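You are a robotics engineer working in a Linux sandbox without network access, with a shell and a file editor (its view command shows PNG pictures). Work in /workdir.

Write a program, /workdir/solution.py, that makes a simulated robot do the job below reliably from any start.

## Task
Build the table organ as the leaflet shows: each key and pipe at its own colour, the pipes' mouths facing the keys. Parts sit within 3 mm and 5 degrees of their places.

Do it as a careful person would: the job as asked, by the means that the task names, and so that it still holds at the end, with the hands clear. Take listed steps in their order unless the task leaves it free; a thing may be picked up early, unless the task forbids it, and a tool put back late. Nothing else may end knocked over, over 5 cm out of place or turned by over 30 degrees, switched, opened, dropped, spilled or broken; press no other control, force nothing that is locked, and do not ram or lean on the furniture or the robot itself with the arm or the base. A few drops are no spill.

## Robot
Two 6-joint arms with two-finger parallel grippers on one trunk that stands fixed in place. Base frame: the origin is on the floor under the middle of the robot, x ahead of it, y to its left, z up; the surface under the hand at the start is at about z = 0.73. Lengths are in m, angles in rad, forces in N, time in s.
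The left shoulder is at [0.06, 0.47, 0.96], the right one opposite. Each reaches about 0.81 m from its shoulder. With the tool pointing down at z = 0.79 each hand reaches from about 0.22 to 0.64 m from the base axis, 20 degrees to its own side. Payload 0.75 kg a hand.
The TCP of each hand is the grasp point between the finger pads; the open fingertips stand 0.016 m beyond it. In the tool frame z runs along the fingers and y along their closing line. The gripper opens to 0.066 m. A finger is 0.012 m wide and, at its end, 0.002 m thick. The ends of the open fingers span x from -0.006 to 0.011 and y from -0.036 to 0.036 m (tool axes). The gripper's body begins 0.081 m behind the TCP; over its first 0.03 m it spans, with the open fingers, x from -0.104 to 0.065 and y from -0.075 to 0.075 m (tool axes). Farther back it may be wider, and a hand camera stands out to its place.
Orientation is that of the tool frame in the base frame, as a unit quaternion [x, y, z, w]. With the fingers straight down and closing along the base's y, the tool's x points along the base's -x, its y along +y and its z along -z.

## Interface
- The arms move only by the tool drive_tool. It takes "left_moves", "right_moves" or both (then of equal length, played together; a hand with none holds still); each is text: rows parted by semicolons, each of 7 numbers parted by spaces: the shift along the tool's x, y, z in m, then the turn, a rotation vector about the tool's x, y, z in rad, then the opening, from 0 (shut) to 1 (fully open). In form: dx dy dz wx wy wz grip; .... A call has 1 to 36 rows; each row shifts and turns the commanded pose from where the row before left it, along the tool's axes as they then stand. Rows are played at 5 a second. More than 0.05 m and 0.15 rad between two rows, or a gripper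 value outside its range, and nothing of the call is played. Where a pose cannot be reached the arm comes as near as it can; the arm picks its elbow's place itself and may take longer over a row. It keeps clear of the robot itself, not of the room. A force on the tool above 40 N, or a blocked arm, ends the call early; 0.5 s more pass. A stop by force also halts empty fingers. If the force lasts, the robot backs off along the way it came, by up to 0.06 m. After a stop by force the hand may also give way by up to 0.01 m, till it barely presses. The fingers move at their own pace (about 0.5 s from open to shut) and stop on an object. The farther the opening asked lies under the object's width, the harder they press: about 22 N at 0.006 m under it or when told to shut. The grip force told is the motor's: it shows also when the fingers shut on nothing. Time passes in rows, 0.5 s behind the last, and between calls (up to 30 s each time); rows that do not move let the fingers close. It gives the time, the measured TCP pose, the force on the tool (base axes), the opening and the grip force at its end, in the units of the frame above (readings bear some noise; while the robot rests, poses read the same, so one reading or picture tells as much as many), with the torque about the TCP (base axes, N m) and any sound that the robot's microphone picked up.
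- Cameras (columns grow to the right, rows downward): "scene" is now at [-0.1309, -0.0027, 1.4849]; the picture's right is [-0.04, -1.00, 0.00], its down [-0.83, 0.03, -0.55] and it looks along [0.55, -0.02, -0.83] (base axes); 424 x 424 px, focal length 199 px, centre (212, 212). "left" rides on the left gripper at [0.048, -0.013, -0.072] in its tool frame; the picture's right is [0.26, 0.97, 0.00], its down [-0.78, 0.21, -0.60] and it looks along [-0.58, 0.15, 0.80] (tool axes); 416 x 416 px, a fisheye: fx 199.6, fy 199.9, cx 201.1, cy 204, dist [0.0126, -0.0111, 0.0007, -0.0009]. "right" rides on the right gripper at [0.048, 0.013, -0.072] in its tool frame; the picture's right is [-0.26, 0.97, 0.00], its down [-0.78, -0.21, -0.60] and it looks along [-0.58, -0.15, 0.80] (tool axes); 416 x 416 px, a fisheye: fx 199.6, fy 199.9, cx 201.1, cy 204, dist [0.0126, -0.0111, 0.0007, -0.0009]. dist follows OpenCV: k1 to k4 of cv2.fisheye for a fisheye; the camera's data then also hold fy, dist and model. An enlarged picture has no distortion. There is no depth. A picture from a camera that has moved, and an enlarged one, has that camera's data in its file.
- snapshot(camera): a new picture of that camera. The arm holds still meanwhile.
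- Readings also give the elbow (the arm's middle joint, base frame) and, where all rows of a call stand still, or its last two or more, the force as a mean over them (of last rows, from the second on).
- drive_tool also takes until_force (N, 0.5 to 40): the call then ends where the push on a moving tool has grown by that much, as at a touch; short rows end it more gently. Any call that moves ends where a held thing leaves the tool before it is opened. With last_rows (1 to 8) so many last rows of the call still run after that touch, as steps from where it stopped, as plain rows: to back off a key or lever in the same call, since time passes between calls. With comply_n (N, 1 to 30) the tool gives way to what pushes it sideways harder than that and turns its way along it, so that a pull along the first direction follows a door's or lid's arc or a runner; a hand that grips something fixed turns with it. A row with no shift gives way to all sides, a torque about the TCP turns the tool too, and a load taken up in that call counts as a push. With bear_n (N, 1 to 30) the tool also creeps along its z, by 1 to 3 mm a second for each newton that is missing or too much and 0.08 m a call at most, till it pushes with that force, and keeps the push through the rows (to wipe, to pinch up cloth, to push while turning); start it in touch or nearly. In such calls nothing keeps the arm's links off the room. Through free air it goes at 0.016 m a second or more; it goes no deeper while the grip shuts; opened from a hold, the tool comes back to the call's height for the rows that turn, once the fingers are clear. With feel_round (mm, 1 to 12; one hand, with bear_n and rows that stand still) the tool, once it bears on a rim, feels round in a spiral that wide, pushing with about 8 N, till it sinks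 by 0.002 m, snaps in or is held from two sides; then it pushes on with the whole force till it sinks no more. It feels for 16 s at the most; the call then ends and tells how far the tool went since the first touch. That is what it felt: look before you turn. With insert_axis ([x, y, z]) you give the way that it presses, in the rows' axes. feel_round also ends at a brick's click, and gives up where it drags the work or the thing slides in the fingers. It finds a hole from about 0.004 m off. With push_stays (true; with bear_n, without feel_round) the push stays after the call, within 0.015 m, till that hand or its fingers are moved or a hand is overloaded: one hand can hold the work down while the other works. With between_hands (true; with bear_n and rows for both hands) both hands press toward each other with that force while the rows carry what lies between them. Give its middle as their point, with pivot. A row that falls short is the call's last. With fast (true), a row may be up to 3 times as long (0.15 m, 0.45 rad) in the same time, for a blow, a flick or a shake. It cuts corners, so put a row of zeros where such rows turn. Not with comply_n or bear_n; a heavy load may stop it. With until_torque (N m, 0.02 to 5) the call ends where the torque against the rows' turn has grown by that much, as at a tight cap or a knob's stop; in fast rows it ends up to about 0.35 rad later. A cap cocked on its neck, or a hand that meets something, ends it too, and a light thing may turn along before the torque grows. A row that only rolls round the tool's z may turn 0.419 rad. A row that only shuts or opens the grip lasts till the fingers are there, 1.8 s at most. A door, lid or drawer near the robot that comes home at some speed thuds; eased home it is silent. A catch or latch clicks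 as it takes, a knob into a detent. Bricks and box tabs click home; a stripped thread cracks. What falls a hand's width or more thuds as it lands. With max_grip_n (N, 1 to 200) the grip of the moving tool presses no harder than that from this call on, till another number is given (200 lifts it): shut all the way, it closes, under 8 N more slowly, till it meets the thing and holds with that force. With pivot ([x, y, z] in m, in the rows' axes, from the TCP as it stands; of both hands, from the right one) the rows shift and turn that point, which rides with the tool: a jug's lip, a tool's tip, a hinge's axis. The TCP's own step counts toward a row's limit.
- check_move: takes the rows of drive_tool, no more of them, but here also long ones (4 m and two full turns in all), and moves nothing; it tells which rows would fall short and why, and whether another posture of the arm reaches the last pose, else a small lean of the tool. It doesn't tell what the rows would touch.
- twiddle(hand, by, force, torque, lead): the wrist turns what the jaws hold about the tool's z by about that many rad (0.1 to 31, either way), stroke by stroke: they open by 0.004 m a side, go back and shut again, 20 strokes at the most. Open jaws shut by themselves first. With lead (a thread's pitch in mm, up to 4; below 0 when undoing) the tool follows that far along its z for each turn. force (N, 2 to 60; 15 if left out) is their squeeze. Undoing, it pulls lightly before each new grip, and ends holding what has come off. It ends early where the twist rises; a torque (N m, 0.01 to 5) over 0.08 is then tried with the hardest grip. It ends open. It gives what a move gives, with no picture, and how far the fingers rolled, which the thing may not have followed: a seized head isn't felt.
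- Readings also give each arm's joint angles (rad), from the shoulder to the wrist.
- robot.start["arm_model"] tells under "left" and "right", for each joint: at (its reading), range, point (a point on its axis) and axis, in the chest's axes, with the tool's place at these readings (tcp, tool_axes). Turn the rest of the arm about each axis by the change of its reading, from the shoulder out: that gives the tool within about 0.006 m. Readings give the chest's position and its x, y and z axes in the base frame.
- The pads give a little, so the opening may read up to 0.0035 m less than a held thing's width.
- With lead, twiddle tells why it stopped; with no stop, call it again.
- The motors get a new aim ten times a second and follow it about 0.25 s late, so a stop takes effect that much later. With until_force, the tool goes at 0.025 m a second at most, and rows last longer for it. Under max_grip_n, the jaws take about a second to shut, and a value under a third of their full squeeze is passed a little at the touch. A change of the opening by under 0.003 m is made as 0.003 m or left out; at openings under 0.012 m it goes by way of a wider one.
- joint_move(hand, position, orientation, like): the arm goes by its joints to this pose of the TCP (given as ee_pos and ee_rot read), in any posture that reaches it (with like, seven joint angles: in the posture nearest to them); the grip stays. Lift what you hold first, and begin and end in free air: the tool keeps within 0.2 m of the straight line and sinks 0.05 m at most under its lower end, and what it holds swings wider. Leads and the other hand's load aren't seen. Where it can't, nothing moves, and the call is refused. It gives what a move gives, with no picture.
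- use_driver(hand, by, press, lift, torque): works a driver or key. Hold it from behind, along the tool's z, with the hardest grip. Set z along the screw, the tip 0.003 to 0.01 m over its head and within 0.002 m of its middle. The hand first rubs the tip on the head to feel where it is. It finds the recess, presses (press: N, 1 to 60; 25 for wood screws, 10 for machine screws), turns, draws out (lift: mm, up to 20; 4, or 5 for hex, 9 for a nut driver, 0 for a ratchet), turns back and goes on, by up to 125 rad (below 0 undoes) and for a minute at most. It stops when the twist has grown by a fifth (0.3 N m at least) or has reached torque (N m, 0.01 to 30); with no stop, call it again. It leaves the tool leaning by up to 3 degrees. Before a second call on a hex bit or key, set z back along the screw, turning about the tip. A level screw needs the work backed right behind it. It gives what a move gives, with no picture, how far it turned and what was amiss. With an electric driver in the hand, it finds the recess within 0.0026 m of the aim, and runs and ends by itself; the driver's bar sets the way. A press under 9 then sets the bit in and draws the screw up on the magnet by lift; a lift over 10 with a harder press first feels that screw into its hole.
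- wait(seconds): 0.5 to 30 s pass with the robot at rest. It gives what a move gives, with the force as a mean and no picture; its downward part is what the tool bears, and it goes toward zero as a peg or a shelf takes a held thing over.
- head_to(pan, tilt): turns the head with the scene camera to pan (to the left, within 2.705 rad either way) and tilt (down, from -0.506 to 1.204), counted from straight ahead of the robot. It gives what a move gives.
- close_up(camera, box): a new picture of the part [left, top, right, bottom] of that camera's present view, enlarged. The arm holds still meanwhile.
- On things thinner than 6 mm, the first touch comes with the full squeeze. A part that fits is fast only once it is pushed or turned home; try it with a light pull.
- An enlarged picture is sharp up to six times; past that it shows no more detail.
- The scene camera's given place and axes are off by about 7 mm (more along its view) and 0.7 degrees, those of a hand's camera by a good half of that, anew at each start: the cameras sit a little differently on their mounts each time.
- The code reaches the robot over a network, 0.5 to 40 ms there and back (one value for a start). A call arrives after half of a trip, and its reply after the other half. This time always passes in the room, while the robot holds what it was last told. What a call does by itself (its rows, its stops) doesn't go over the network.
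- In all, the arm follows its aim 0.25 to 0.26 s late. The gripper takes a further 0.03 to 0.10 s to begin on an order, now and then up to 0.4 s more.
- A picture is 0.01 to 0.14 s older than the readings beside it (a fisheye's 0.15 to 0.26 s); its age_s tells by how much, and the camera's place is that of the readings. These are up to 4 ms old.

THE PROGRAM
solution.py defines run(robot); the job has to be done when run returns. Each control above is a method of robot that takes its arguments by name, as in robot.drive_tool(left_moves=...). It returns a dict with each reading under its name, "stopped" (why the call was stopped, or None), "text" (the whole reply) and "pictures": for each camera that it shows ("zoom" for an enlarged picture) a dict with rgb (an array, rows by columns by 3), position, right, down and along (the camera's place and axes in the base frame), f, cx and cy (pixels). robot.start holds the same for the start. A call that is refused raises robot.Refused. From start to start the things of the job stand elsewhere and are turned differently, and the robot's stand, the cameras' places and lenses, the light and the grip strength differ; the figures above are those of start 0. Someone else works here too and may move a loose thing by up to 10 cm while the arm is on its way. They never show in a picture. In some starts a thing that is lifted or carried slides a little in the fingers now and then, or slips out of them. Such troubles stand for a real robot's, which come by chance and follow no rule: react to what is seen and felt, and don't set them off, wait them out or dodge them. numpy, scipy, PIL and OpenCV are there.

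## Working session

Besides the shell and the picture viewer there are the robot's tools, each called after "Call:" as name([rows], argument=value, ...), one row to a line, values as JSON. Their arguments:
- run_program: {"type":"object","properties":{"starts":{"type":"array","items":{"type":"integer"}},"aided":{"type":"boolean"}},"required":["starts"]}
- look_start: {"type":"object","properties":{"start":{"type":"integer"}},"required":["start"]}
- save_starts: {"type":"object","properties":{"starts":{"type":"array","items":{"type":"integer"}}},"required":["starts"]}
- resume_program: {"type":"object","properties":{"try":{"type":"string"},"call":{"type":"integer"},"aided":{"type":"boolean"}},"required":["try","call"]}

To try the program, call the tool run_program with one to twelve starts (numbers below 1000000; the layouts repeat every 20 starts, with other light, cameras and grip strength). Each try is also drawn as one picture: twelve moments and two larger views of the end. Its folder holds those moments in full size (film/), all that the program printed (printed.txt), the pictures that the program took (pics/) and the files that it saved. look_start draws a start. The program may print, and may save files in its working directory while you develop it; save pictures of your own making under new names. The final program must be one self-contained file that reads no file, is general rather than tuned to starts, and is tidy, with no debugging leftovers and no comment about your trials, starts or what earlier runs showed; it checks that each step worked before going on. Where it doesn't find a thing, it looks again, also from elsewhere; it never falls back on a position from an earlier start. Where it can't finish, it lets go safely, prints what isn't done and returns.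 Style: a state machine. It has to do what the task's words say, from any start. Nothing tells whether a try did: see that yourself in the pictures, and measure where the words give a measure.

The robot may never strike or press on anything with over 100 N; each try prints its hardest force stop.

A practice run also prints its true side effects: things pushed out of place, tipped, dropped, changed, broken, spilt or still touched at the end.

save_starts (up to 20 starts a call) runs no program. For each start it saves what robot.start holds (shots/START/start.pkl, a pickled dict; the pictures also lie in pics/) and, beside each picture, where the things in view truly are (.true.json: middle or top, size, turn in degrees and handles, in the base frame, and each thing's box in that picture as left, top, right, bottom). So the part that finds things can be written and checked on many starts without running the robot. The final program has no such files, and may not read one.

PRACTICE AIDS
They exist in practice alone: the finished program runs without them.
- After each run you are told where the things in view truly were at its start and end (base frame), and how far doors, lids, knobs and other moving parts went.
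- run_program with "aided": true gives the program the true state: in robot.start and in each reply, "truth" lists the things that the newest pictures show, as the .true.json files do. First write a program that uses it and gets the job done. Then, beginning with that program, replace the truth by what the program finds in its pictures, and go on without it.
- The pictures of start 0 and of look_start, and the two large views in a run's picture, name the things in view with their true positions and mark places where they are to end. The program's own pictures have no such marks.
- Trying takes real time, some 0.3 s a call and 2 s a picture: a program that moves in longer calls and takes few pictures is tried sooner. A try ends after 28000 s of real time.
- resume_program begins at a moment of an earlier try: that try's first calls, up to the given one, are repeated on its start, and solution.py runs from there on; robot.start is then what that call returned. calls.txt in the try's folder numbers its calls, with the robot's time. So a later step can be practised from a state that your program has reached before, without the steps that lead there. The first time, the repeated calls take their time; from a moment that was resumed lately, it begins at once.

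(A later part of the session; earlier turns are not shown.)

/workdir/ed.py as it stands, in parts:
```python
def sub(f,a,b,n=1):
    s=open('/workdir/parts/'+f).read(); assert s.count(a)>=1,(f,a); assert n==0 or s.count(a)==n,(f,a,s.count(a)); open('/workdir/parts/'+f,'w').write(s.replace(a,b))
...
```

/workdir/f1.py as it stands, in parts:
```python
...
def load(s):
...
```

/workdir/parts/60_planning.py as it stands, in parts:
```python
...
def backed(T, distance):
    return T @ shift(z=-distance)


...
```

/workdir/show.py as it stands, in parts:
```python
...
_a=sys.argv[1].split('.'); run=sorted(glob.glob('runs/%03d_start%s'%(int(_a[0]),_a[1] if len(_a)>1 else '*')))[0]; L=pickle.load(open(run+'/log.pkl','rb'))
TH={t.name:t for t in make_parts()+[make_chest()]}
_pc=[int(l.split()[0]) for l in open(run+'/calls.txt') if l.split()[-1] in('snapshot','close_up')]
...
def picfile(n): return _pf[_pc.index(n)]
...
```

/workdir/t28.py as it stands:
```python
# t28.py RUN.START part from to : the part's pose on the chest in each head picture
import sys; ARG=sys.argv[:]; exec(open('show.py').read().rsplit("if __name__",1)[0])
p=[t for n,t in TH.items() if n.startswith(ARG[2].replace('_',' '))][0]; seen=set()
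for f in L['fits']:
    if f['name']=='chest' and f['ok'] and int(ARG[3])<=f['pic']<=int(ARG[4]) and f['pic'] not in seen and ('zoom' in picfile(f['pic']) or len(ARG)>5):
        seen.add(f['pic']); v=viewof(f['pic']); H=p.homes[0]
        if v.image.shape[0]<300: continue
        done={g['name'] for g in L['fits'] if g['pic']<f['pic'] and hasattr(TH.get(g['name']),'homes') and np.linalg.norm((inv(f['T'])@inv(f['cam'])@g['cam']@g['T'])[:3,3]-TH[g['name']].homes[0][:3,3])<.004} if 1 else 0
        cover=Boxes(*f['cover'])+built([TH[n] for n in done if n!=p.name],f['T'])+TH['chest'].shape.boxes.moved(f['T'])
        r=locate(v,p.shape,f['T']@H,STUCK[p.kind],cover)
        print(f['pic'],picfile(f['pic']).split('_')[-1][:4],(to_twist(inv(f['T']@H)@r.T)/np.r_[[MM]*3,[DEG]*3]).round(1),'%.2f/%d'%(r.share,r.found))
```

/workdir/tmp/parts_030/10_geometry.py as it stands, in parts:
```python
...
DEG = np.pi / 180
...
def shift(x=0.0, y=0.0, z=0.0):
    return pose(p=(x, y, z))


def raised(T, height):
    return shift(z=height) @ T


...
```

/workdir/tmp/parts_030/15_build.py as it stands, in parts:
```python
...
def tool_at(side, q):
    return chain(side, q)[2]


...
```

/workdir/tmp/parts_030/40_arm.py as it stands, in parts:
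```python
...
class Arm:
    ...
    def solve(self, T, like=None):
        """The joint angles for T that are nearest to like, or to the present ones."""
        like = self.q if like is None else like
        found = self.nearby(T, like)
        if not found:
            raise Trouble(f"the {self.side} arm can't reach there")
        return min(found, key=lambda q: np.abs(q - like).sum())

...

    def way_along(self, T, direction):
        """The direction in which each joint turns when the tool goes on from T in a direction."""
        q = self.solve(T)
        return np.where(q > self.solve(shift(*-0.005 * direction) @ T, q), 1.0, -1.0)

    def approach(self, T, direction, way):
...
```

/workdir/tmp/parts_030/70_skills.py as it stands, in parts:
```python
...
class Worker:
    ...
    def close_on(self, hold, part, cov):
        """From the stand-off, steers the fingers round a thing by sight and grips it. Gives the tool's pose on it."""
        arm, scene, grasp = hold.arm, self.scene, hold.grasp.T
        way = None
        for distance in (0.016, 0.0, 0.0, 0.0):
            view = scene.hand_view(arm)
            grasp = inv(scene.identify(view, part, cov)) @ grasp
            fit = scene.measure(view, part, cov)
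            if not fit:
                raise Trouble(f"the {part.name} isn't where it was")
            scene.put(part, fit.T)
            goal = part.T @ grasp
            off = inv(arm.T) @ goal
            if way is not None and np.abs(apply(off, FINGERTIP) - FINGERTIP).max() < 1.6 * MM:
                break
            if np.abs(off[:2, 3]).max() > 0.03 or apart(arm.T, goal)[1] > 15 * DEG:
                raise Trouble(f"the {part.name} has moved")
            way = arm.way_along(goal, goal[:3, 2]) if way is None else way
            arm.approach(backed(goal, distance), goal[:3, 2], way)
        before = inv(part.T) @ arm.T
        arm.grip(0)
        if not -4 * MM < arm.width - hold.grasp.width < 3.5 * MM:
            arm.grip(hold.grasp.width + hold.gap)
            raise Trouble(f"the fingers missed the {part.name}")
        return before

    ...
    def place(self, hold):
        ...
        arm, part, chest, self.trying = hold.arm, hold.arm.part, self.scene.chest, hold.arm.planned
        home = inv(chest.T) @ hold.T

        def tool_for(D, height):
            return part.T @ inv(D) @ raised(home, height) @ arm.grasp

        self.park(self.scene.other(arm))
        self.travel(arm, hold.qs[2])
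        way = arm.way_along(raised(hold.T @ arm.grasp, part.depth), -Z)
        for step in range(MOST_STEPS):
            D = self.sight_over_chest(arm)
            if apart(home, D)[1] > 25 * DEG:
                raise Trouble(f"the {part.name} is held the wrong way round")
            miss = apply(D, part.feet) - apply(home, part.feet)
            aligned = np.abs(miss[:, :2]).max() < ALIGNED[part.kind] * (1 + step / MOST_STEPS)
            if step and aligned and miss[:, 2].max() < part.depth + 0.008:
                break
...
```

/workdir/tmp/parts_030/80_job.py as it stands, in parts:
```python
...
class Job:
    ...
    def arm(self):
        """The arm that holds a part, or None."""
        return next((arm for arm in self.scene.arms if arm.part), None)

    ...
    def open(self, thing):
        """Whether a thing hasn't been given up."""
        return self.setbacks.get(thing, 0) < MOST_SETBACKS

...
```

View /workdir/tmp/show.png

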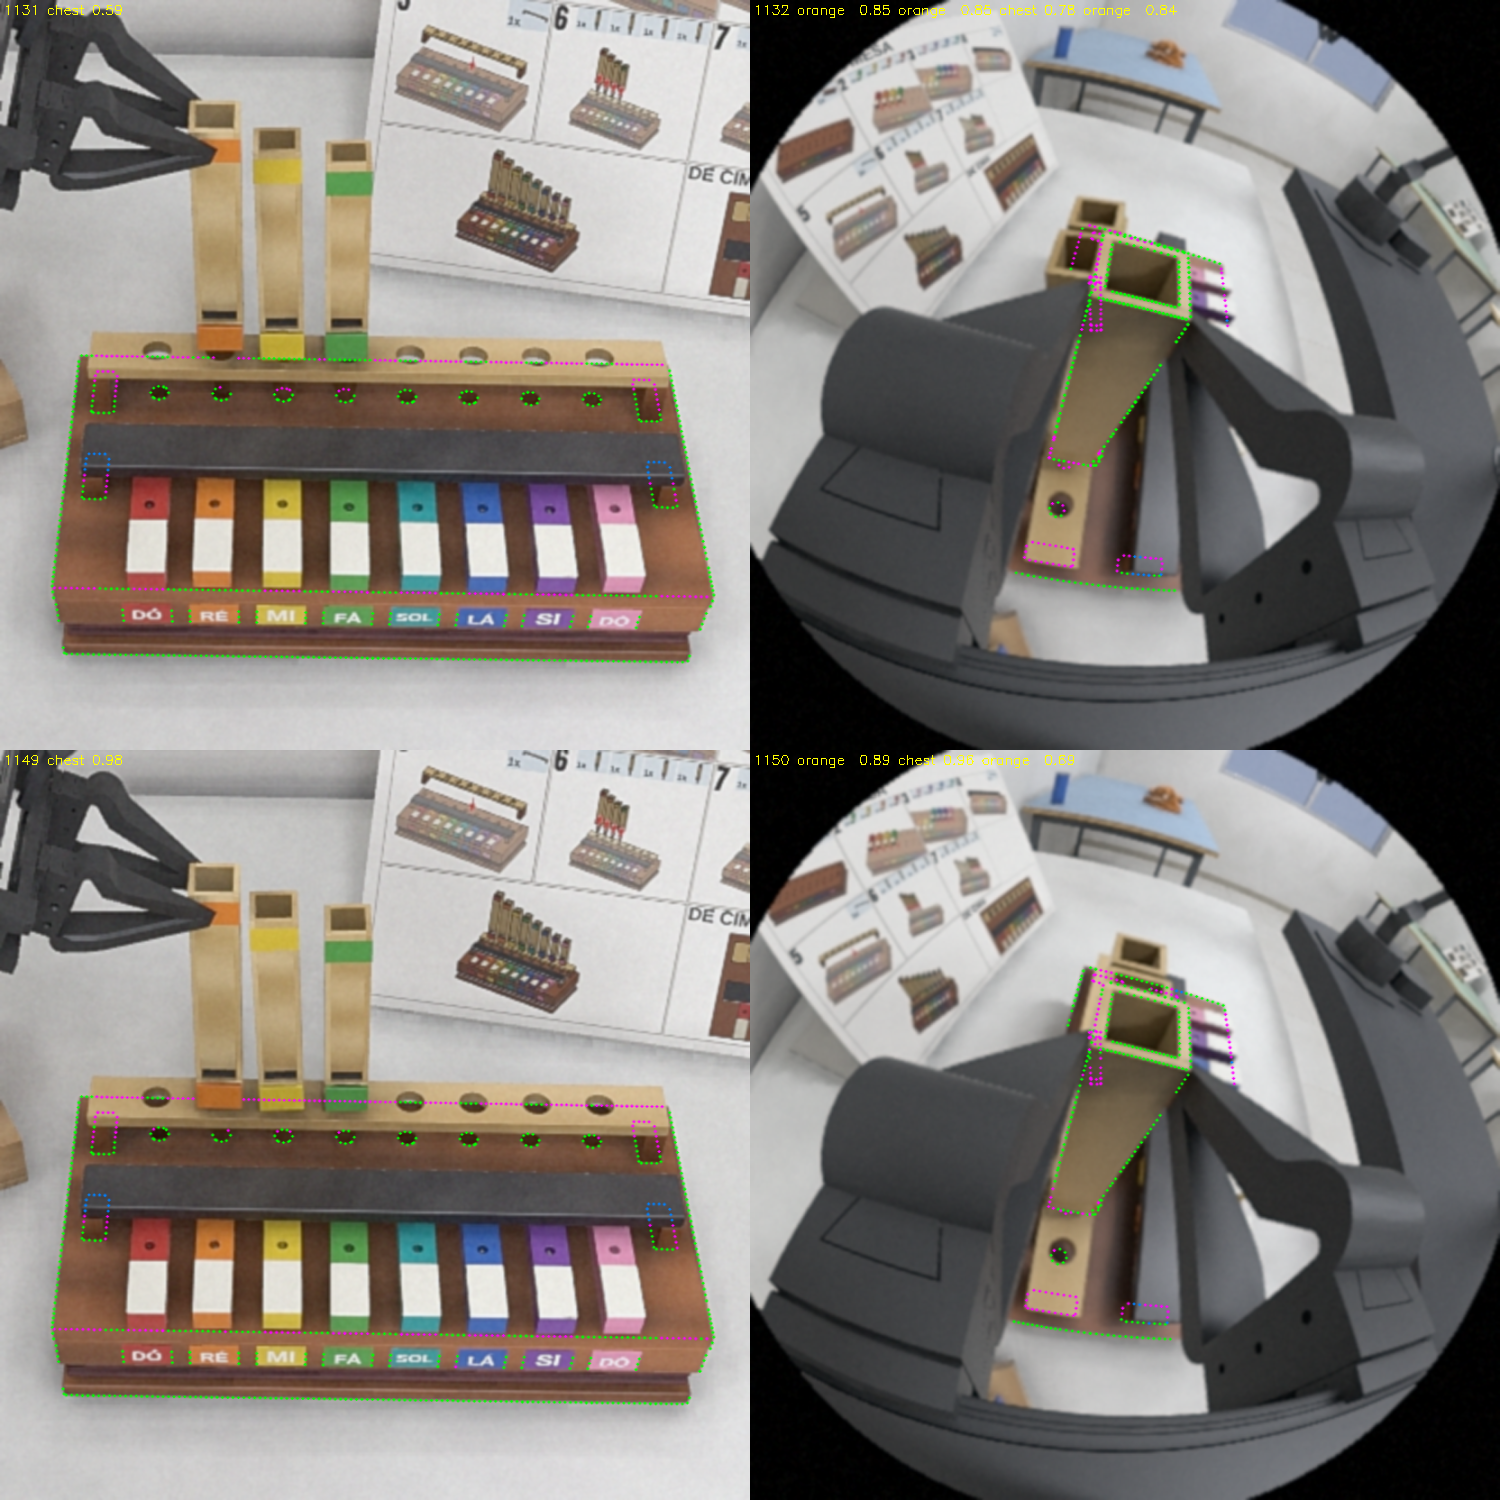

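```bash
cd /workdir && cat > t29.py <<'EOF'
# t29.py RUN.START side from to : readings and commands in mm
import sys; ARG=sys.argv[:]; exec(open('show.py').read().rsplit("if __name__",1)[0])
np.set_printoptions(suppress=True,linewidth=220,precision=1)
names={int(l.split()[0]):l.split()[-1] for l in open(run+'/calls.txt')}
M=[m for m in L['moves'] if m[0]==ARG[2]]
for a,m in zip(M,M[1:]+[M[-1]]):
    side,cmd,b,r,held,n,F=a
    if int(ARG[3])<=n<=int(ARG[4]):
        T=tool_at(side,r); C=tool_at(side,m[1])
        print(n,names[n][:5],'read',T[:3,3]*1e3,'cmd-read',(C[:3,3]-T[:3,3])*1e3,'dq',((r-b)*1e3).round(0),'c-r',((m[1]-r)*1e3).round(0),'F',np.array(F))
EOF
python t29.py 30.93 left 924 948; python t28.py 30.93 pipe_rack 900 1160
```

```text
924 joint read [ 544.7  283.9 1126.5] cmd-read [-5.  0. 22.] dq [  18. -178. -304. -128.  423.  255.] c-r [  2. -33. -14.   1.   2.   7.] F [ 3.2 -0.4 -2.5]
925 joint read [ 514.7  111.7 1068.5] cmd-read [ 1.4  1.1 11.4] dq [ 272.  365. -392.  126.  181. -286.] c-r [ -6.  -3. -27.   9.  10.  -2.] F [-10.8   5.9  -4.3]
926 joint read [ 514.7   72.3 1011.3] cmd-read [2.7 1.7 7.1] dq [  65.   73.   62.   -9. -145.  -16.] c-r [-5. -9. -4.  1. -5. -1.] F [-0.2  0.7  2.1]
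927 wait read [ 515.3   72.3 1010.1] cmd-read [2.1 1.6 8.4] dq [ 0.  2.  0. -2. -2.  0.] c-r [ -5. -11.  -4.   3.  -3.  -1.] F [-0.4  1.3  1.6]
930 joint read [ 517.3   75.  1000.4] cmd-read [-0.3  1.4 26.3] dq [ -4. -21.  72.   4. -61. -30.] c-r [ -4. -40.  -4.   9.  -1.  -5.] F [13.7 -8.7  1.7]
931 wait read [ 516.8   75.3 1000.5] cmd-read [ 0.1  1.2 26.2] dq [ 0. -2.  3.  0.  0.  0.] c-r [ -4. -38.  -7.   9.  -1.  -5.] F [13.4 -8.2  0.8]
934 joint read [515.9  73.9 997.5] cmd-read [ 0.4 -2.8 10.9] dq [  0.   9.  -5.   9.   6. -10.] c-r [  3.  -6. -20.   2.   4.   1.] F [-8.4  4.  -1.3]
935 joint read [517.4  74.4 994.1] cmd-read [ 0.6  1.5 26.9] dq [-3.  3.  7.  5. -9. -4.] c-r [ -3. -44.   1.   4.  -9.  -6.] F [13.6 -8.1  0.8]
936 wait read [517.6  74.8 995.7] cmd-read [ 0.4  1.1 25.4] dq [ 0. -5.  4. -2. -4. -3.] c-r [ -3. -39.  -3.   6.  -5.  -3.] F [12.7 -7.4  0. ]
939 joint read [515.2  74.3 993.8] cmd-read [ 1.1 -1.7 14.2] dq [  7.   0.   0. -16.   6.  14.] c-r [ -1.  -8. -27.   5.  11.   3.] F [-7.7  5.  -3.2]
940 joint read [516.7  74.5 996.8] cmd-read [ 0.   0.9 24.6] dq [ -6.   0.  -4.  16.   0. -11.] c-r [ -3. -43.   6.   8. -13.  -2.] F [12.3 -6.7  1.9]
941 wait read [516.7  74.5 996.2] cmd-read [-0.   0.9 25.2] dq [ 0.  0.  2.  0. -2.  0.] c-r [ -3. -43.   4.   8. -11.  -2.] F [13.3 -6.8  1. ]
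944 drive read [519.1  73.9 962. ] cmd-read [ 0.9 -0.1 13. ] dq [   0.   -3.  124.   25. -128.  -68.] c-r [ -3. -23.   7.  10. -10. -12.] F [ 4.2 -2.2  2.6]
945 wait read [518.8  74.1 961.3] cmd-read [ 1.2 -0.3 13.8] dq [0. 0. 2. 0. 0. 0.] c-r [ -3. -23.   5.  10. -10. -12.] F [ 4.2 -1.7  1.7]
948 drive read [ 519.7   75.9 1012.4] cmd-read [ 1.8 -0.3 11.1] dq [  -1.   -6. -163.  -41.  147.   89.] c-r [ -2.  -7. -19.   3.   4.   5.] F [-9.8  5.9 -3.1]
905 zoom [0. 0. 0. 0. 0. 0.] 0.00/0
928 zoom [-0.2 -0.   0.4 -0.   0.   0.1] 0.99/293
932 zoom [-0.2  0.   0.3 -0.   0.1  0.2] 0.98/290
937 zoom [-0.2 -0.1  0.4  0.   0.1  0.2] 0.98/288
942 zoom [-0.2  0.1  0.3  0.   0.1  0.1] 0.97/287
946 zoom [ 0.4  4.7  1.9 -0.   0.2 -0.2] 0.55/155
951 zoom [ 0.4  4.7  2.3 -0.   0.2 -0.5] 0.53/155
955 zoom [ 0.3  5.4  2.4 -0.   0.2 -0.1] 0.65/191
959 zoom [ 0.4  4.2  2.2 -0.   0.2 -0.6] 0.55/160
964 zoom [ 0.4  4.3  2.  -0.   0.2 -0.6] 0.54/158
968 zoom [ 0.4  4.7  2.4 -0.   0.1 -0.5] 0.52/146
979 zoom [ 0.3  4.9  2.3 -0.   0.3 -0.5] 0.62/129
982 zoom [0. 0. 0. 0. 0. 0.] 0.00/0
985 zoom [0. 0. 0. 0. 0. 0.] 0.00/0
1006 zoom [-0.4  5.2  2.6 -0.   0.3 -0. ] 0.65/178
1010 zoom [-0.1  3.2  1.5 -0.  -0.2  0.1] 0.53/145
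1015 zoom [-0.4  5.1  2.2 -0.   0.3 -0.3] 0.52/142
1019 zoom [-0.3  5.2  2.5 -0.   0.2 -0.4] 0.52/141
1024 zoom [-0.3  5.   2.3 -0.   0.2 -0.6] 0.55/149
1029 zoom [-0.3  5.5  2.8 -0.   0.2 -0.1] 0.66/181
1034 zoom [-0.4  5.3  2.4 -0.   0.3 -0.3] 0.53/144
1038 zoom [-0.2  5.5  2.2 -0.  -0.  -0.1] 0.66/182
1043 zoom [-0.7  4.5  1.9 -0.   0.4 -0.2] 0.60/163
1048 zoom [-0.6  4.4  1.8 -0.   0.3 -0.4] 0.59/162
1052 zoom [-0.7  4.6  1.8 -0.   0.3 -0.3] 0.58/159
1056 zoom [-0.6  5.2  2.1 -0.   0.3 -0.4] 0.54/149
1073 zoom [0. 0. 0. 0. 0. 0.] 0.00/0
1074 zoom [-0.6  4.3  2.7 -0.   0.2 -0.6] 0.60/126
1077 zoom [0. 0. 0. 0. 0. 0.] 0.00/0
1080 zoom [0. 0. 0. 0. 0. 0.] 0.00/0
1101 zoom [-0.7  5.6  2.  -0.   0.3 -0.1] 0.57/156
1105 zoom [-0.7  5.1  2.2 -0.   0.4 -0.1] 0.53/145
1110 zoom [-0.6  5.1  2.1 -0.   0.2 -0.4] 0.53/145
1114 zoom [-0.3  4.5  1.8 -0.   0.1 -0.6] 0.57/156
1119 zoom [-0.6  4.   0.9 -0.   0.3 -0.1] 0.72/196
1123 zoom [-0.6  3.9  0.9 -0.1  0.4 -0. ] 0.70/191
1127 zoom [-0.6  3.8  1.  -0.1  0.4 -0. ] 0.69/188
1131 zoom [-0.5  3.8  1.2 -0.1  0.4 -0.1] 0.68/186
1136 zoom [-0.5  0.3  0.1  0.   0.1  0. ] 0.99/270
1141 zoom [-0.5  0.2  0.2 -0.   0.1  0. ] 0.98/268
1145 zoom [-0.5  0.3  0.2 -0.  -0.  -0.1] 0.99/271
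1149 zoom [-0.5  0.5 -0.  -0.   0.1  0. ] 0.98/267
1160 zoom [-0.6  0.1  0.4 -0.   0.1  0.1] 0.98/205
```

```bash
cd /workdir && cat > t30.py <<'EOF'
# tilt of the chest as the hand's camera implies it, at the last sight before each insertion
import sys,re; ARG=sys.argv[:]
exec(open('lib.py').read())
np.set_printoptions(suppress=True,linewidth=220,precision=1)
rows=[]
for run in sorted(glob.glob('runs/029_*')+glob.glob('runs/030_*')):
    L=pickle.load(open(run+'/log.pkl','rb'))
    F={}
    for f in L['fits']:
        if f['name']=='chest' and f['ok']: F[f['pic']]=f
    txt=open(run+'/full.txt').read().splitlines(); name=None; prev=None
    for i,l in enumerate(txt):
        m=re.match(r'\[\d+ \d+s\] (.*?):',l)
        if m: name=m[1]
        m=re.match(r'   (\d+) \[(.*?)\] \[(.*?)\] rot',l)
        if m:
            cur=(int(m[1]),np.array(m[2].split(),float),np.array(m[3].split(),float))
            if prev and 'pipe' in name and 'rack' not in name and prev[1][2]>40 and cur[1][2]<35 and prev[0] in F:
                f=F[prev[0]]; C=f['cam']@f['T']; v=C[:3,:3].T@Z   # model's vertical in the chest's frame
                rows.append((run[5:],name,prev[0],prev[1],cur[1],v[:2]*48))
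            prev=cur
        elif not l.startswith('   nofit'): prev=None
A=np.array([np.r_[r[3],r[4],r[5]] for r in rows])
for r in rows:
    if r[4][2]>4 or np.abs(r[4][:2]).max()>1.3: print(*r)
print(len(A),'rms tilt*48',np.sqrt((A[:,6:]**2).mean(0)),'mean',A[:,6:].mean(0))
d=A[:,3:5]-A[:,:2]
for k in (0,1): print(np.polyfit(A[:,6+k],d[:,k],1).round(2).tolist(),np.corrcoef(A[:,6+k],d[:,k])[0,1].round(2),d[:,k].mean().round(2),d[:,k].std().round(2))
EOF
python t30.py
```

```text
029_start64 red pipe 1016 [ 0.6  0.  47. ] [ 0.6  0.7 11.1] [-0.2 -0.3]
029_start69 yellow pipe 906 [ 0.6 -0.9 45.6] [ 0.1 -0.6  5.1] [0.1 0. ]
029_start69 purple pipe 1397 [ 0.6  0.8 46.3] [ 0.5 -2.1  0.3] [-0.   0.2]
029_start78 blue pipe 1283 [-0.4  0.4 45.5] [-1.1  1.1  8. ] [-0.2  0.1]
030_start82 orange pipe 1494 [ 0.2  0.9 45.1] [ 1.8 -1.3 14.3] [-0.2  0.1]
030_start83 yellow pipe 937 [-0.6 -0.2 45.7] [1.  1.  7.9] [0.1 0.2]
030_start87 green pipe 873 [-0.3  0.5 46.5] [-0.3  0.8  8.6] [0.  0.1]
030_start87 yellow pipe 990 [-0.3 -0.9 44.3] [ 0.5  2.2 12.6] [-0.3  0.2]
030_start88 red pipe 913 [ 0.9  1.1 46. ] [ 0.8  1.7 11.9] [0.1 0.4]
030_start88 red pipe 932 [ 0.6 -0.7 44.4] [ 0.8  1.5 12.3] [-0.1  0.3]
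030_start88 red pipe 950 [ 0.1 -0.2 44.6] [0.9 1.4 9.5] [0. 0.]
030_start88 red pipe 969 [ 0.3 -0.6 45.1] [ 0.8  1.5 12.5] [0.1 0.1]
030_start92 yellow pipe 1299 [-0.1 -0.1 43.4] [-2.4 -2.  32.2] [ 0.  -0.6]
030_start92 yellow pipe 1319 [-0.1 -0.7 47.1] [ 0.3 -2.4 33.1] [ 0.  -0.5]
030_start92 yellow pipe 1338 [-0.5 -0.7 43.3] [ 2.4  1.5 32.6] [-0.  -0.6]
030_start92 green pipe 1402 [ 0.6 -0.5 42.2] [-0.4 -1.9 29.1] [ 0.1 -0.9]
030_start93 yellow pipe 849 [-0.6  0.8 47.7] [0.4 1.6 0.1] [-0.1  0. ]
030_start93 red pipe 943 [-0.2 -0.3 46.5] [ 0.9  4.9 11.3] [-0.1  0.6]
030_start93 red pipe 965 [ 0.4 -0.6 44.7] [1.1 0.3 6.4] [0.2 0.2]
030_start93 red pipe 1016 [-0.9  0.  44.4] [-0.4  1.4 13.5] [0.3 0.4]
030_start93 red pipe 1035 [ 0.2 -0.2 44.3] [-0.1  1.  13.3] [0.2 0.4]
030_start93 red pipe 1053 [-0.9  1.1 45.3] [-0.1  1.2 13.8] [0.1 0.6]
030_start93 orange pipe 1111 [-0.1  0.7 46.5] [ 0.4  1.4 12.3] [0.1 0.4]
030_start93 orange pipe 1128 [-0.1  0.1 45.6] [ 0.3  1.2 12.3] [0.  0.3]
030_start95 yellow pipe 871 [-0.5  1.  44.4] [ 0.4 -1.6  0.9] [-0.7 -0. ]
030_start95 orange pipe 920 [ 0.9 -0.7 45.7] [ 0.5 -0.9  4.3] [-0.6 -0.1]
030_start96 orange pipe 1050 [ 0.8  0.8 46. ] [-0.1  0.2  6.9] [-0.2  0.2]
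030_start97 red pipe 1063 [-0.1 -0.8 45.4] [0.5 0.4 7.3] [-0.1  0.3]
165 rms tilt*48 [0.2 0.2] mean [-0.  0.]
[-0.16, 0.01] -0.04 0.01 0.72
[0.71, 0.35] 0.17 0.37 0.98
```

```bash
cd /workdir && grep calibrated runs/030_start93/full.txt | cut -c1-250; for a in "88 900 975" "87 980 1000" "82 1485 1500"; do set -- $a; echo $1; python t28.py 30.$1 pipe_rack $2 $3 | grep -v "0.00/0"; done; python t28.py 29.64 pipe_rack 1010 1025
```

```text
calibrated [75] [array([  4.,   6., -13.,   3.,   6., -15.]), array([ 20.,  -1.,   3., -82.,  12.,  33.])] [array([-3.4,  1.9, -4.6, -0.2, -4.3, -4.5]), array([-1.4,  3.8, -0.2,  1.8, -4. ,  2.9])] [-4.4  4.   7.2  3.3 18.9 -7.9] [459.08 -60.05] -90.
88
904 zoom [-0.5 -0.4  0.3  0.   0.1  0.1] 0.96/285
908 zoom [-0.4 -0.4  0.3  0.   0.1  0.1] 0.96/284
912 zoom [-0.5 -0.3  0.2  0.  -0.   0. ] 0.97/287
916 zoom [ 0.5  2.1 -0.2 -0.1  0.1  0.1] 0.97/272
922 zoom [ 0.3  0.2 -0.   0.   0.2  0.3] 0.98/288
926 zoom [ 0.3  0.2 -0.1  0.   0.1  0.2] 0.97/283
931 zoom [ 0.3  0.3 -0.2 -0.   0.   0.1] 0.97/283
935 zoom [ 0.5  1.2 -0.4 -0.   0.1  0.1] 0.97/273
940 zoom [ 0.3  0.5 -0.   0.   0.2  0.2] 0.98/287
944 zoom [ 0.3  0.8 -0.4 -0.   0.2  0.2] 0.97/280
949 zoom [ 0.3  0.8 -0.4 -0.   0.2  0.2] 0.97/282
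953 zoom [ 0.5  1.3 -0.5 -0.1  0.1  0.1] 0.97/272
958 zoom [-0.4  0.5 -0.   0.   0.1  0.1] 0.97/287
963 zoom [-0.4  0.6 -0.2  0.   0.1  0.1] 0.96/284
968 zoom [-0.4  0.6 -0.2  0.   0.  -0. ] 0.97/286
972 zoom [ 0.5  1.7 -0.5 -0.1  0.1  0.1] 0.97/274
87
980 zoom [ 0.   0.7 -0.3  0.   0.1  0.2] 1.00/345
984 zoom [ 0.   0.7 -0.4  0.   0.2  0.2] 1.00/342
989 zoom [ 0.   0.6 -0.3  0.   0.1  0.1] 1.00/340
993 zoom [ 0.3  2.  -1.  -0.1  0.1  0.2] 1.00/329
998 zoom [ 0.2  0.8 -0.4  0.   0.1  0.2] 1.00/345
82
1488 zoom [ 0.4  0.5 -0.5 -0.1  0.2  0.2] 0.99/186
1493 zoom [ 0.4  0.4 -0.4 -0.   0.1  0.1] 0.98/186
1497 zoom [ 0.4  2.8  0.7 -0.   0.   0. ] 0.80/144
1011 zoom [ 0.1  0.3 -0.1 -0.   0.   0. ] 0.99/290
1015 zoom [ 0.2  0.5 -0.2 -0.  -0.  -0. ] 1.00/291
1019 zoom [ 0.4  2.8  0.4 -0.1  0.2  0. ] 0.91/258
1024 zoom [ 0.1  0.1  0.1 -0.   0.1  0.1] 1.00/297
```

```bash
cd /workdir && (python t29.py 30.88 left 910 916; python t29.py 30.88 left 929 935;  python t29.py 30.87 left 987 993; python t29.py 30.82 left 1491 1497; python t29.py 29.64 left 1013 1019; python t29.py 30.93 left 1125 1131;  python t29.py 30.93 left 1143 1149; python t29.py 30.83 left 934 940) | grep wait -B1 | grep -v "^--" | grep -v joint | sed -e 's/\[ */[/g; s/ *\]/]/g; s/\. / /g; s/\.\]/]/g; s/  */ /g'
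```

```text
911 wait read [505.3 72.9 1000.6] cmd-read [-0.7 1.5 24.9] dq [-4 0 0 3 0 -3] c-r [-4 -42 3 9 -4 -2] F [10.4 -7.8 1.2]
914 drive read [504.9 72.5 966.1] cmd-read [1.7 0.8 12.4] dq [0 -5 128 27 -113 -75] c-r [-4 -24 8 7 -12 -9] F [4.3 -3.3 2.6]
915 wait read [505.1 72.4 965.3] cmd-read [1.5 0.9 13.2] dq [0 0 3 1 -4 -4] c-r [-4 -24 5 6 -8 -5] F [4.7 -2.9 2]
930 wait read [504 72.2 999.1] cmd-read [0.3 1.4 26.1] dq [-2 -1 0 0 0 0] c-r [-5 -40 -3 10 -4 -5] F [13.2 -8.1 1.8]
933 drive read [504.3 71.6 966.6] cmd-read [2.6 0.9 12.1] dq [0 -7 125 25 -114 -79] c-r [-5 -21 5 8 -12 -8] F [3.9 -3.6 2.8]
934 wait read [504.7 71.5 966.7] cmd-read [2.2 1 12.1] dq [0 0 0 0 -2 0] c-r [-5 -21 5 8 -10 -8] F [4.8 -2.8 1.7]
988 wait read [560 34.4 957.6] cmd-read [1.7 1.1 33.2] dq [0 0 1 0 0 0] c-r [-4 -49 0 8 -6 -4] F [9.9 -5.9 -1.6]
991 drive read [559.4 34.4 925.3] cmd-read [4.4 0.7 17.5] dq [0 0 114 51 -92 -108] c-r [-5 -22 -5 6 -8 -8] F [4.9 -3.4 1.6]
992 wait read [559.8 34.3 925.4] cmd-read [4.1 0.8 17.4] dq [0 0 0 0 -2 0] c-r [-5 -22 -5 6 -6 -8] F [5.4 -3.6 0.3]
1492 wait read [544.1 117.9 1008.9] cmd-read [-1.2 1.3 26.1] dq [0 -6 10 0 -11 -1] c-r [-3 -42 -1 6 -2 -3] F [13.6 -5.6 1.7]
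1495 drive read [544.9 117.1 974.4] cmd-read [0.6 1.9 13.4] dq [-1 -3 126 33 -113 -84] c-r [-2 -30 11 -3 -12 -9] F [9 -3.4 5.9]
1496 wait read [545 117.2 973.8] cmd-read [0.6 1.8 14] dq [0 0 2 0 -2 0] c-r [-2 -30 9 -3 -10 -9] F [8.7 -3 6.8]
1014 wait read [541.9 123.7 994.9] cmd-read [0.3 2 26] dq [0 0 2 0 0 0] c-r [-5 -41 -4 5 -2 -3] F [14.5 -5.8 2.5]
1017 drive read [543.1 124.1 959.4] cmd-read [0.7 0.6 13.7] dq [-2 -7 135 24 -126 -75] c-r [-3 -23 1 7 -1 -12] F [11.2 -4.8 5.6]
1018 wait read [542.8 123.9 959.2] cmd-read [1 0.9 13.9] dq [0 0 1 2 0 -2] c-r [-3 -23 -0 5 -1 -10] F [10.9 -4.7 4.3]
1126 wait read [520.2 51 1010.7] cmd-read [2.2 0.9 7.1] dq [-1 0 0 0 0 0] c-r [-3 -7 -5 6 -2 -3] F [0.5 -0.1 1.7]
1129 drive read [522.5 51.2 975.7] cmd-read [0.1 0.3 -5.1] dq [-4 42 61 87 -35 -123] c-r [1 5 -0 -13 -5 -13] F [1.1 0.6 9.1]
1130 wait read [522.5 51.1 976] cmd-read [0 0.4 -5.5] dq [0 0 0 2 0 -1] c-r [1 5 -0 -15 -5 -12] F [0.9 0.1 9.5]
1144 wait read [517.9 50.2 1010.4] cmd-read [1.8 1.5 7.9] dq [0 0 0 2 0 0] c-r [-3 -13 1 5 -6 0] F [0.6 -0.5 2]
1147 drive read [518 50.9 966.1] cmd-read [1.9 0.5 5.7] dq [-1 49 68 72 -37 -132] c-r [-1 -9 -1 3 -6 -1] F [1.5 0.2 4]
1148 wait read [518 50.9 966.3] cmd-read [1.8 0.5 5.5] dq [0 0 0 1 0 0] c-r [-1 -9 -1 2 -6 -1] F [0.6 0.2 4.2]
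935 wait read [545 79.1 959.9] cmd-read [2.1 1.2 7.5] dq [0 0 0 0 0 0] c-r [-5 -9 -1 11 -1 -9] F [0.4 -0.1 2.1]
938 drive read [546.9 78.1 920.9] cmd-read [1.3 2.3 -1.4] dq [-3 47 58 74 -66 -96] c-r [-2 -3 7 -7 -9 -24] F [-0.4 1.5 8.2]
939 wait read [546.9 78 921] cmd-read [1.3 2.4 -1.6] dq [0 0 0 1 0 0] c-r [-2 -3 7 -8 -9 -24] F [-0.4 2.1 8.9]
```

```bash
cd /workdir && cat > /tmp/e1.py <<'EOF'
exec(open('ed.py').read())
sub('40_arm.py','''    def way_along(self, T, direction):
        """The direction in which each joint turns when the tool goes on from T in a direction."""
        q = self.solve(T)
        return np.where(q > self.solve(shift(*-0.005 * direction) @ T, q), 1.0, -1.0)
''','''    def way_between(self, start, end):
        """The direction in which each joint turns, all in all, when the tool goes from start to end."""
        q = self.solve(start)
        return np.where(self.solve(end, q) > q, 1.0, -1.0)
''')
sub('70_skills.py','arm.way_along(goal, goal[:3, 2]) if way','arm.way_between(backed(goal, distance), goal) if way')
sub('70_skills.py','way = arm.way_along(raised(hold.T @ arm.grasp, part.depth), -Z)','way = arm.way_between(raised(hold.T @ arm.grasp, part.depth + 0.005), hold.T @ arm.grasp)')
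EOF
python /tmp/e1.py; grep -n way_along -r parts mock.py; ./v2.sh 30 82 | sed -n '/teal key/,$p' | head -50
```

```text
[449 459s] teal key: R[0 10 7] z[0 0.4 -0.9] x g16 c0.11
Setback: the teal key isn't where it was.
 nofit 458 teal key 0.47 27
 nofit 458 teal key 0.47 28
 nofit 458 teal key 0.46 26
 found 458 teal key [344 -398 754] [-137 -30 96] 0.67
survey [458] missing [] chest [476.77 26.73] -91.8
[461 469s] teal key: R[5 10 7] z[1 0 0] x g16 c0.00
 nofit 467 teal key 0.42 31
Setback: the teal key isn't where it was.
survey [474] missing [] chest [476.77 26.73] -91.8
[477 487s] teal key: R[5 10 7] z[1 0 0] x g16 c0.00
Setback: the teal key isn't where it was.
survey [492] missing [] chest [476.78 26.72] -91.8
[495 507s] teal key: R[4 10 7] z[1 -0.2 0] x g16 c0.01
Setback: the teal key isn't where it was.
survey [512] missing [] chest [476.78 26.72] -91.8
[515 530s] teal key: R[4 10 7] z[1 0.2 0] x g16 c0.01
 nofit 520 teal key 0.38 32
 nofit 520 teal key 0.35 30
 nofit 520 teal key 0.38 32
Setback: the teal key isn't where it was.
survey [526] missing [] chest [476.77 26.72] -91.8
[529 543s] blue key: R[0 10 6] z[0 0.2 -1] x g16 c0.06
 closed [544] w19.0
 next [547] R[0 10 7] z[0 0.2 -1] x g14 c0.15
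[573 581s] purple key: R[0 10 5] z[0 0 -1] x g16 c0.05
 closed [592] w19.0
 next [595] R[0 10 5] z[0 0 -1] x g9 c0.44
[632 626s] pink key: R[0 32 5] z[0 0 -1] x g16 c0.10
 closed [647] w19.1
 next [650] R[0 31 4] z[0 0 -1] x g9 c0.47
[682 669s] key rail: L[36 0 24] z[-0.3 0 -1] x- g16 c0.52
 closed [698] w31.3
 next [701] L[37 0 24] z[-0.3 0 -1] x- g14 c1.99
[734 715s] pipe rack: L[0 0 31] z[-0.5 0 -0.9] x g16 c0.41
 closed [750] w30.9
 next [753] L[0 0 31] z[-0.5 0 -0.9] x g14 c1.24
[797 770s] green pipe: L[0 0 151] z[0 0 -1] x g16 c0.05
 closed [813] w22.6
 next [816] L[0 0 151] z[0 0 -1] x g14 c0.55 | R[0 0 114] z[-0.9 0 -0.4] x g14 c0.00
 closed [843] w22.6
 next [852] R[0 0 115] z[-0.9 0 -0.4] x g14 c1.24
[873 858s] yellow pipe: L[0 0 158] z[0 0 -1] x g16 c0.06
 closed [893] w23.4
 next [896] L[0 0 158] z[0 0 -1] x g14 c0.02 | R[0 6 75] z[0 1 0] x g14 c0.00
 closed [919] w23.4
 next [926] R[0 6 76] z[0 1 0] x g14 c0.20 | L[0 0 119] z[0.6 0 -0.8] x- g14 c0.00
 closed [945] w23.4
 next [954] L[0 0 119] z[0.6 0 -0.8] x- g14 c0.79
```

```bash
cd /workdir && python show.py 30.82 449,453,458,467 2
```

```text
Traceback (most recent call last):
  File "/workdir/show.py", line 16, in <module>
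    ims.append(overlay(v,[(TH[f['name']].shape,f['T'],Boxes(*f['cover'])) for f in F],s)); names.append('%d '%n+' '.join('%s %.2f'%(f['name'][:7],f['share']) for f in F))
                           ~~^^^^^^^^^^^
KeyError: 'pipe stand'
```

View /workdir/tmp/show.png

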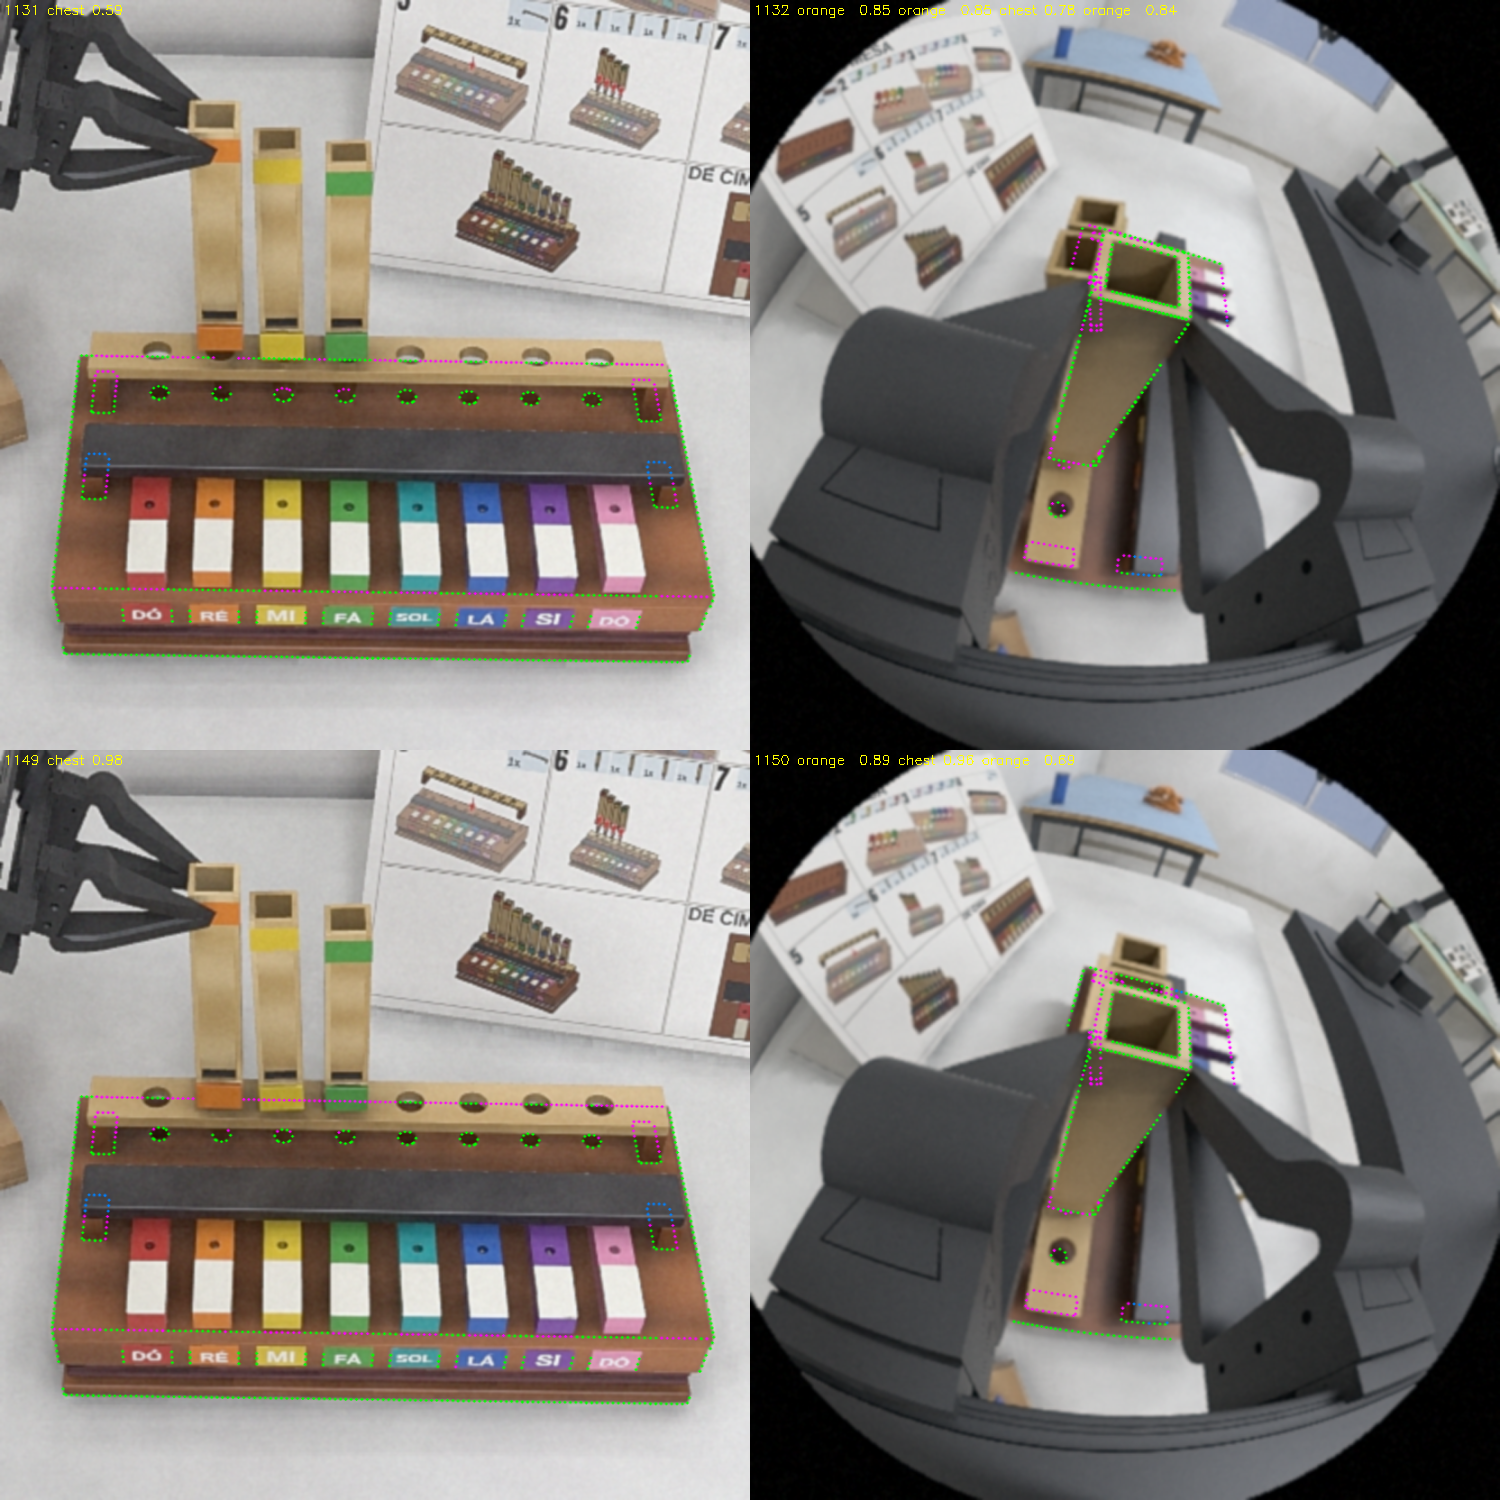

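```bash
cd /workdir && sed -i 's/make_parts()+\[make_chest()\]/make_parts()+[make_chest(),make_stand()]/' show.py && cat t19.py | head -30; python - <<'EOF'
import sys; sys.argv=['x','30.82']
exec(open('show.py').read().rsplit("if __name__",1)[0])
for f in L['fits']:
    if f['pic']==458 and f['name']=='teal key': print(((f['cam']@f['T0'])[:3,3]*1e3).round(0),((f['cam']@f['T'])[:3,3]*1e3).round(0),(Rotation.from_matrix((f['cam']@f['T'])[:3,:3]).as_euler('ZXY')/DEG).round(0),round(f['share'],2),f['found'])
ims=[cv2.resize(cv2.imread(picfile(n)),(500,500)) for n in (449,458,467)]
cv2.imwrite('tmp/show.png',np.hstack(ims))
EOF
```

```text
# search smoke test: t19.py RUN.START overviewPic [handpics]
import sys
exec(open('show.py').read().split("if __name__")[0])
class FR: pass
R=FR(); R.start=pickle.load(open('shots/%d/start.pkl'%(int(sys.argv[1].split('.')[1])%20),'rb')); sc=Scene(R); sc.white=L['fits'][0]['white']; sc.calibrated=True
for a in sc.arms: a.read=posture_for(a.side,[pose(DOWN,np.array(PARKING)*(1,-SIDES[a.side],1))])[1][0]
n=int(sys.argv[2]); tiles=[loadpic(picfile(n-2+k)) for k in range(3)]; cams={f['pic']:f['cam'] for f in L['fits']}
v=sc.from_head({**tiles[0],'rgb':np.hstack([t['rgb'] for t in tiles])}); v.T=cams[n]
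t=time.time(); sc.search(v); print([x.name for x in sc.missing()],'%.1fs'%(time.time()-t))
for n in map(int,sys.argv[3:]):
    v=viewof(n); v.T=cams.get(n,v.T); v.cov=HAND_ERROR; t=time.time(); sc.search(v); print(n,[x.name for x in sc.missing()],'%.1fs'%(time.time()-t))
for x in sc.loose():
    if x.T is not None: print(x.name,(x.T[:3,3]*1e3).round(0),round(yaw_of(x.T)/DEG),end='; ')
[ 273. -457.  730.] [ 273. -457.  730.] [37.  0.  0.] 0.0 0
[ 355. -423.  730.] [ 356. -425.  730.] [37.  0.  0.] 0.6 31
[ 349. -416.  730.] [ 355. -425.  730.] [36.  0.  0.] 0.6 31
[ 334. -396.  730.] [ 336. -399.  730.] [-144.    0.   -0.] 0.33 19
[ 340. -403.  730.] [ 337. -399.  730.] [-144.   -0.   -0.] 0.33 19
[ 355. -423.  730.] [ 356. -425.  730.] [37.  0.  0.] 0.6 31
[ 349. -416.  730.] [ 355. -425.  730.] [36.  0.  0.] 0.6 31
[ 334. -396.  730.] [ 336. -399.  730.] [-144.    0.   -0.] 0.33 19
[ 340. -403.  730.] [ 337. -399.  730.] [-144.   -0.   -0.] 0.33 19
[ 347. -403.  740.] [ 362. -419.  742.] [-144.   -0.   90.] 0.43 16
[ 336. -411.  740.] [ 329. -399.  739.] [32.  0. 91.] 0.35 17
[ 347. -403.  740.] [ 341. -390.  739.] [ 37.   0. -90.] 0.44 15
[ 336. -411.  740.] [ 348. -429.  742.] [-146.   -0.  -90.] 0.4 19
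[ 348. -418.  740.] [ 348. -419.  740.] [37.  2.  1.] 0.6 31
[ 343. -410.  740.] [ 345. -416.  745.] [37.  2.  0.] 0.5 26
[ 328. -390.  740.] [ 330. -398.  754.] [-139.  -26.    3.] 0.47 27
[ 340. -397.  750.] [ 344. -398.  754.] [-137.  -30.   96.] 0.67 24
[ 329. -401.  770.] [ 329. -402.  769.] [37.  4.  0.] 0.54 30
[ 309. -374.  770.] [ 311. -382.  784.] [-138.  -27.    3.] 0.47 28
[ 324. -394.  770.] [ 326. -399.  774.] [37.  5.  0.] 0.56 31
[ 321. -381.  780.] [ 325. -381.  784.] [ 43.  31. -97.] 0.61 20
[ 308. -382.  804.] [ 307. -382.  801.] [39. 13. -2.] 0.67 42
[ 287. -355.  804.] [ 289. -363.  818.] [-138.  -29.    3.] 0.46 26
[ 302. -375.  804.] [ 303. -379.  807.] [39. 13. -2.] 0.66 40
[ 300. -362.  814.] [ 302. -363.  819.] [ 43.  33. -97.] 0.59 20
```

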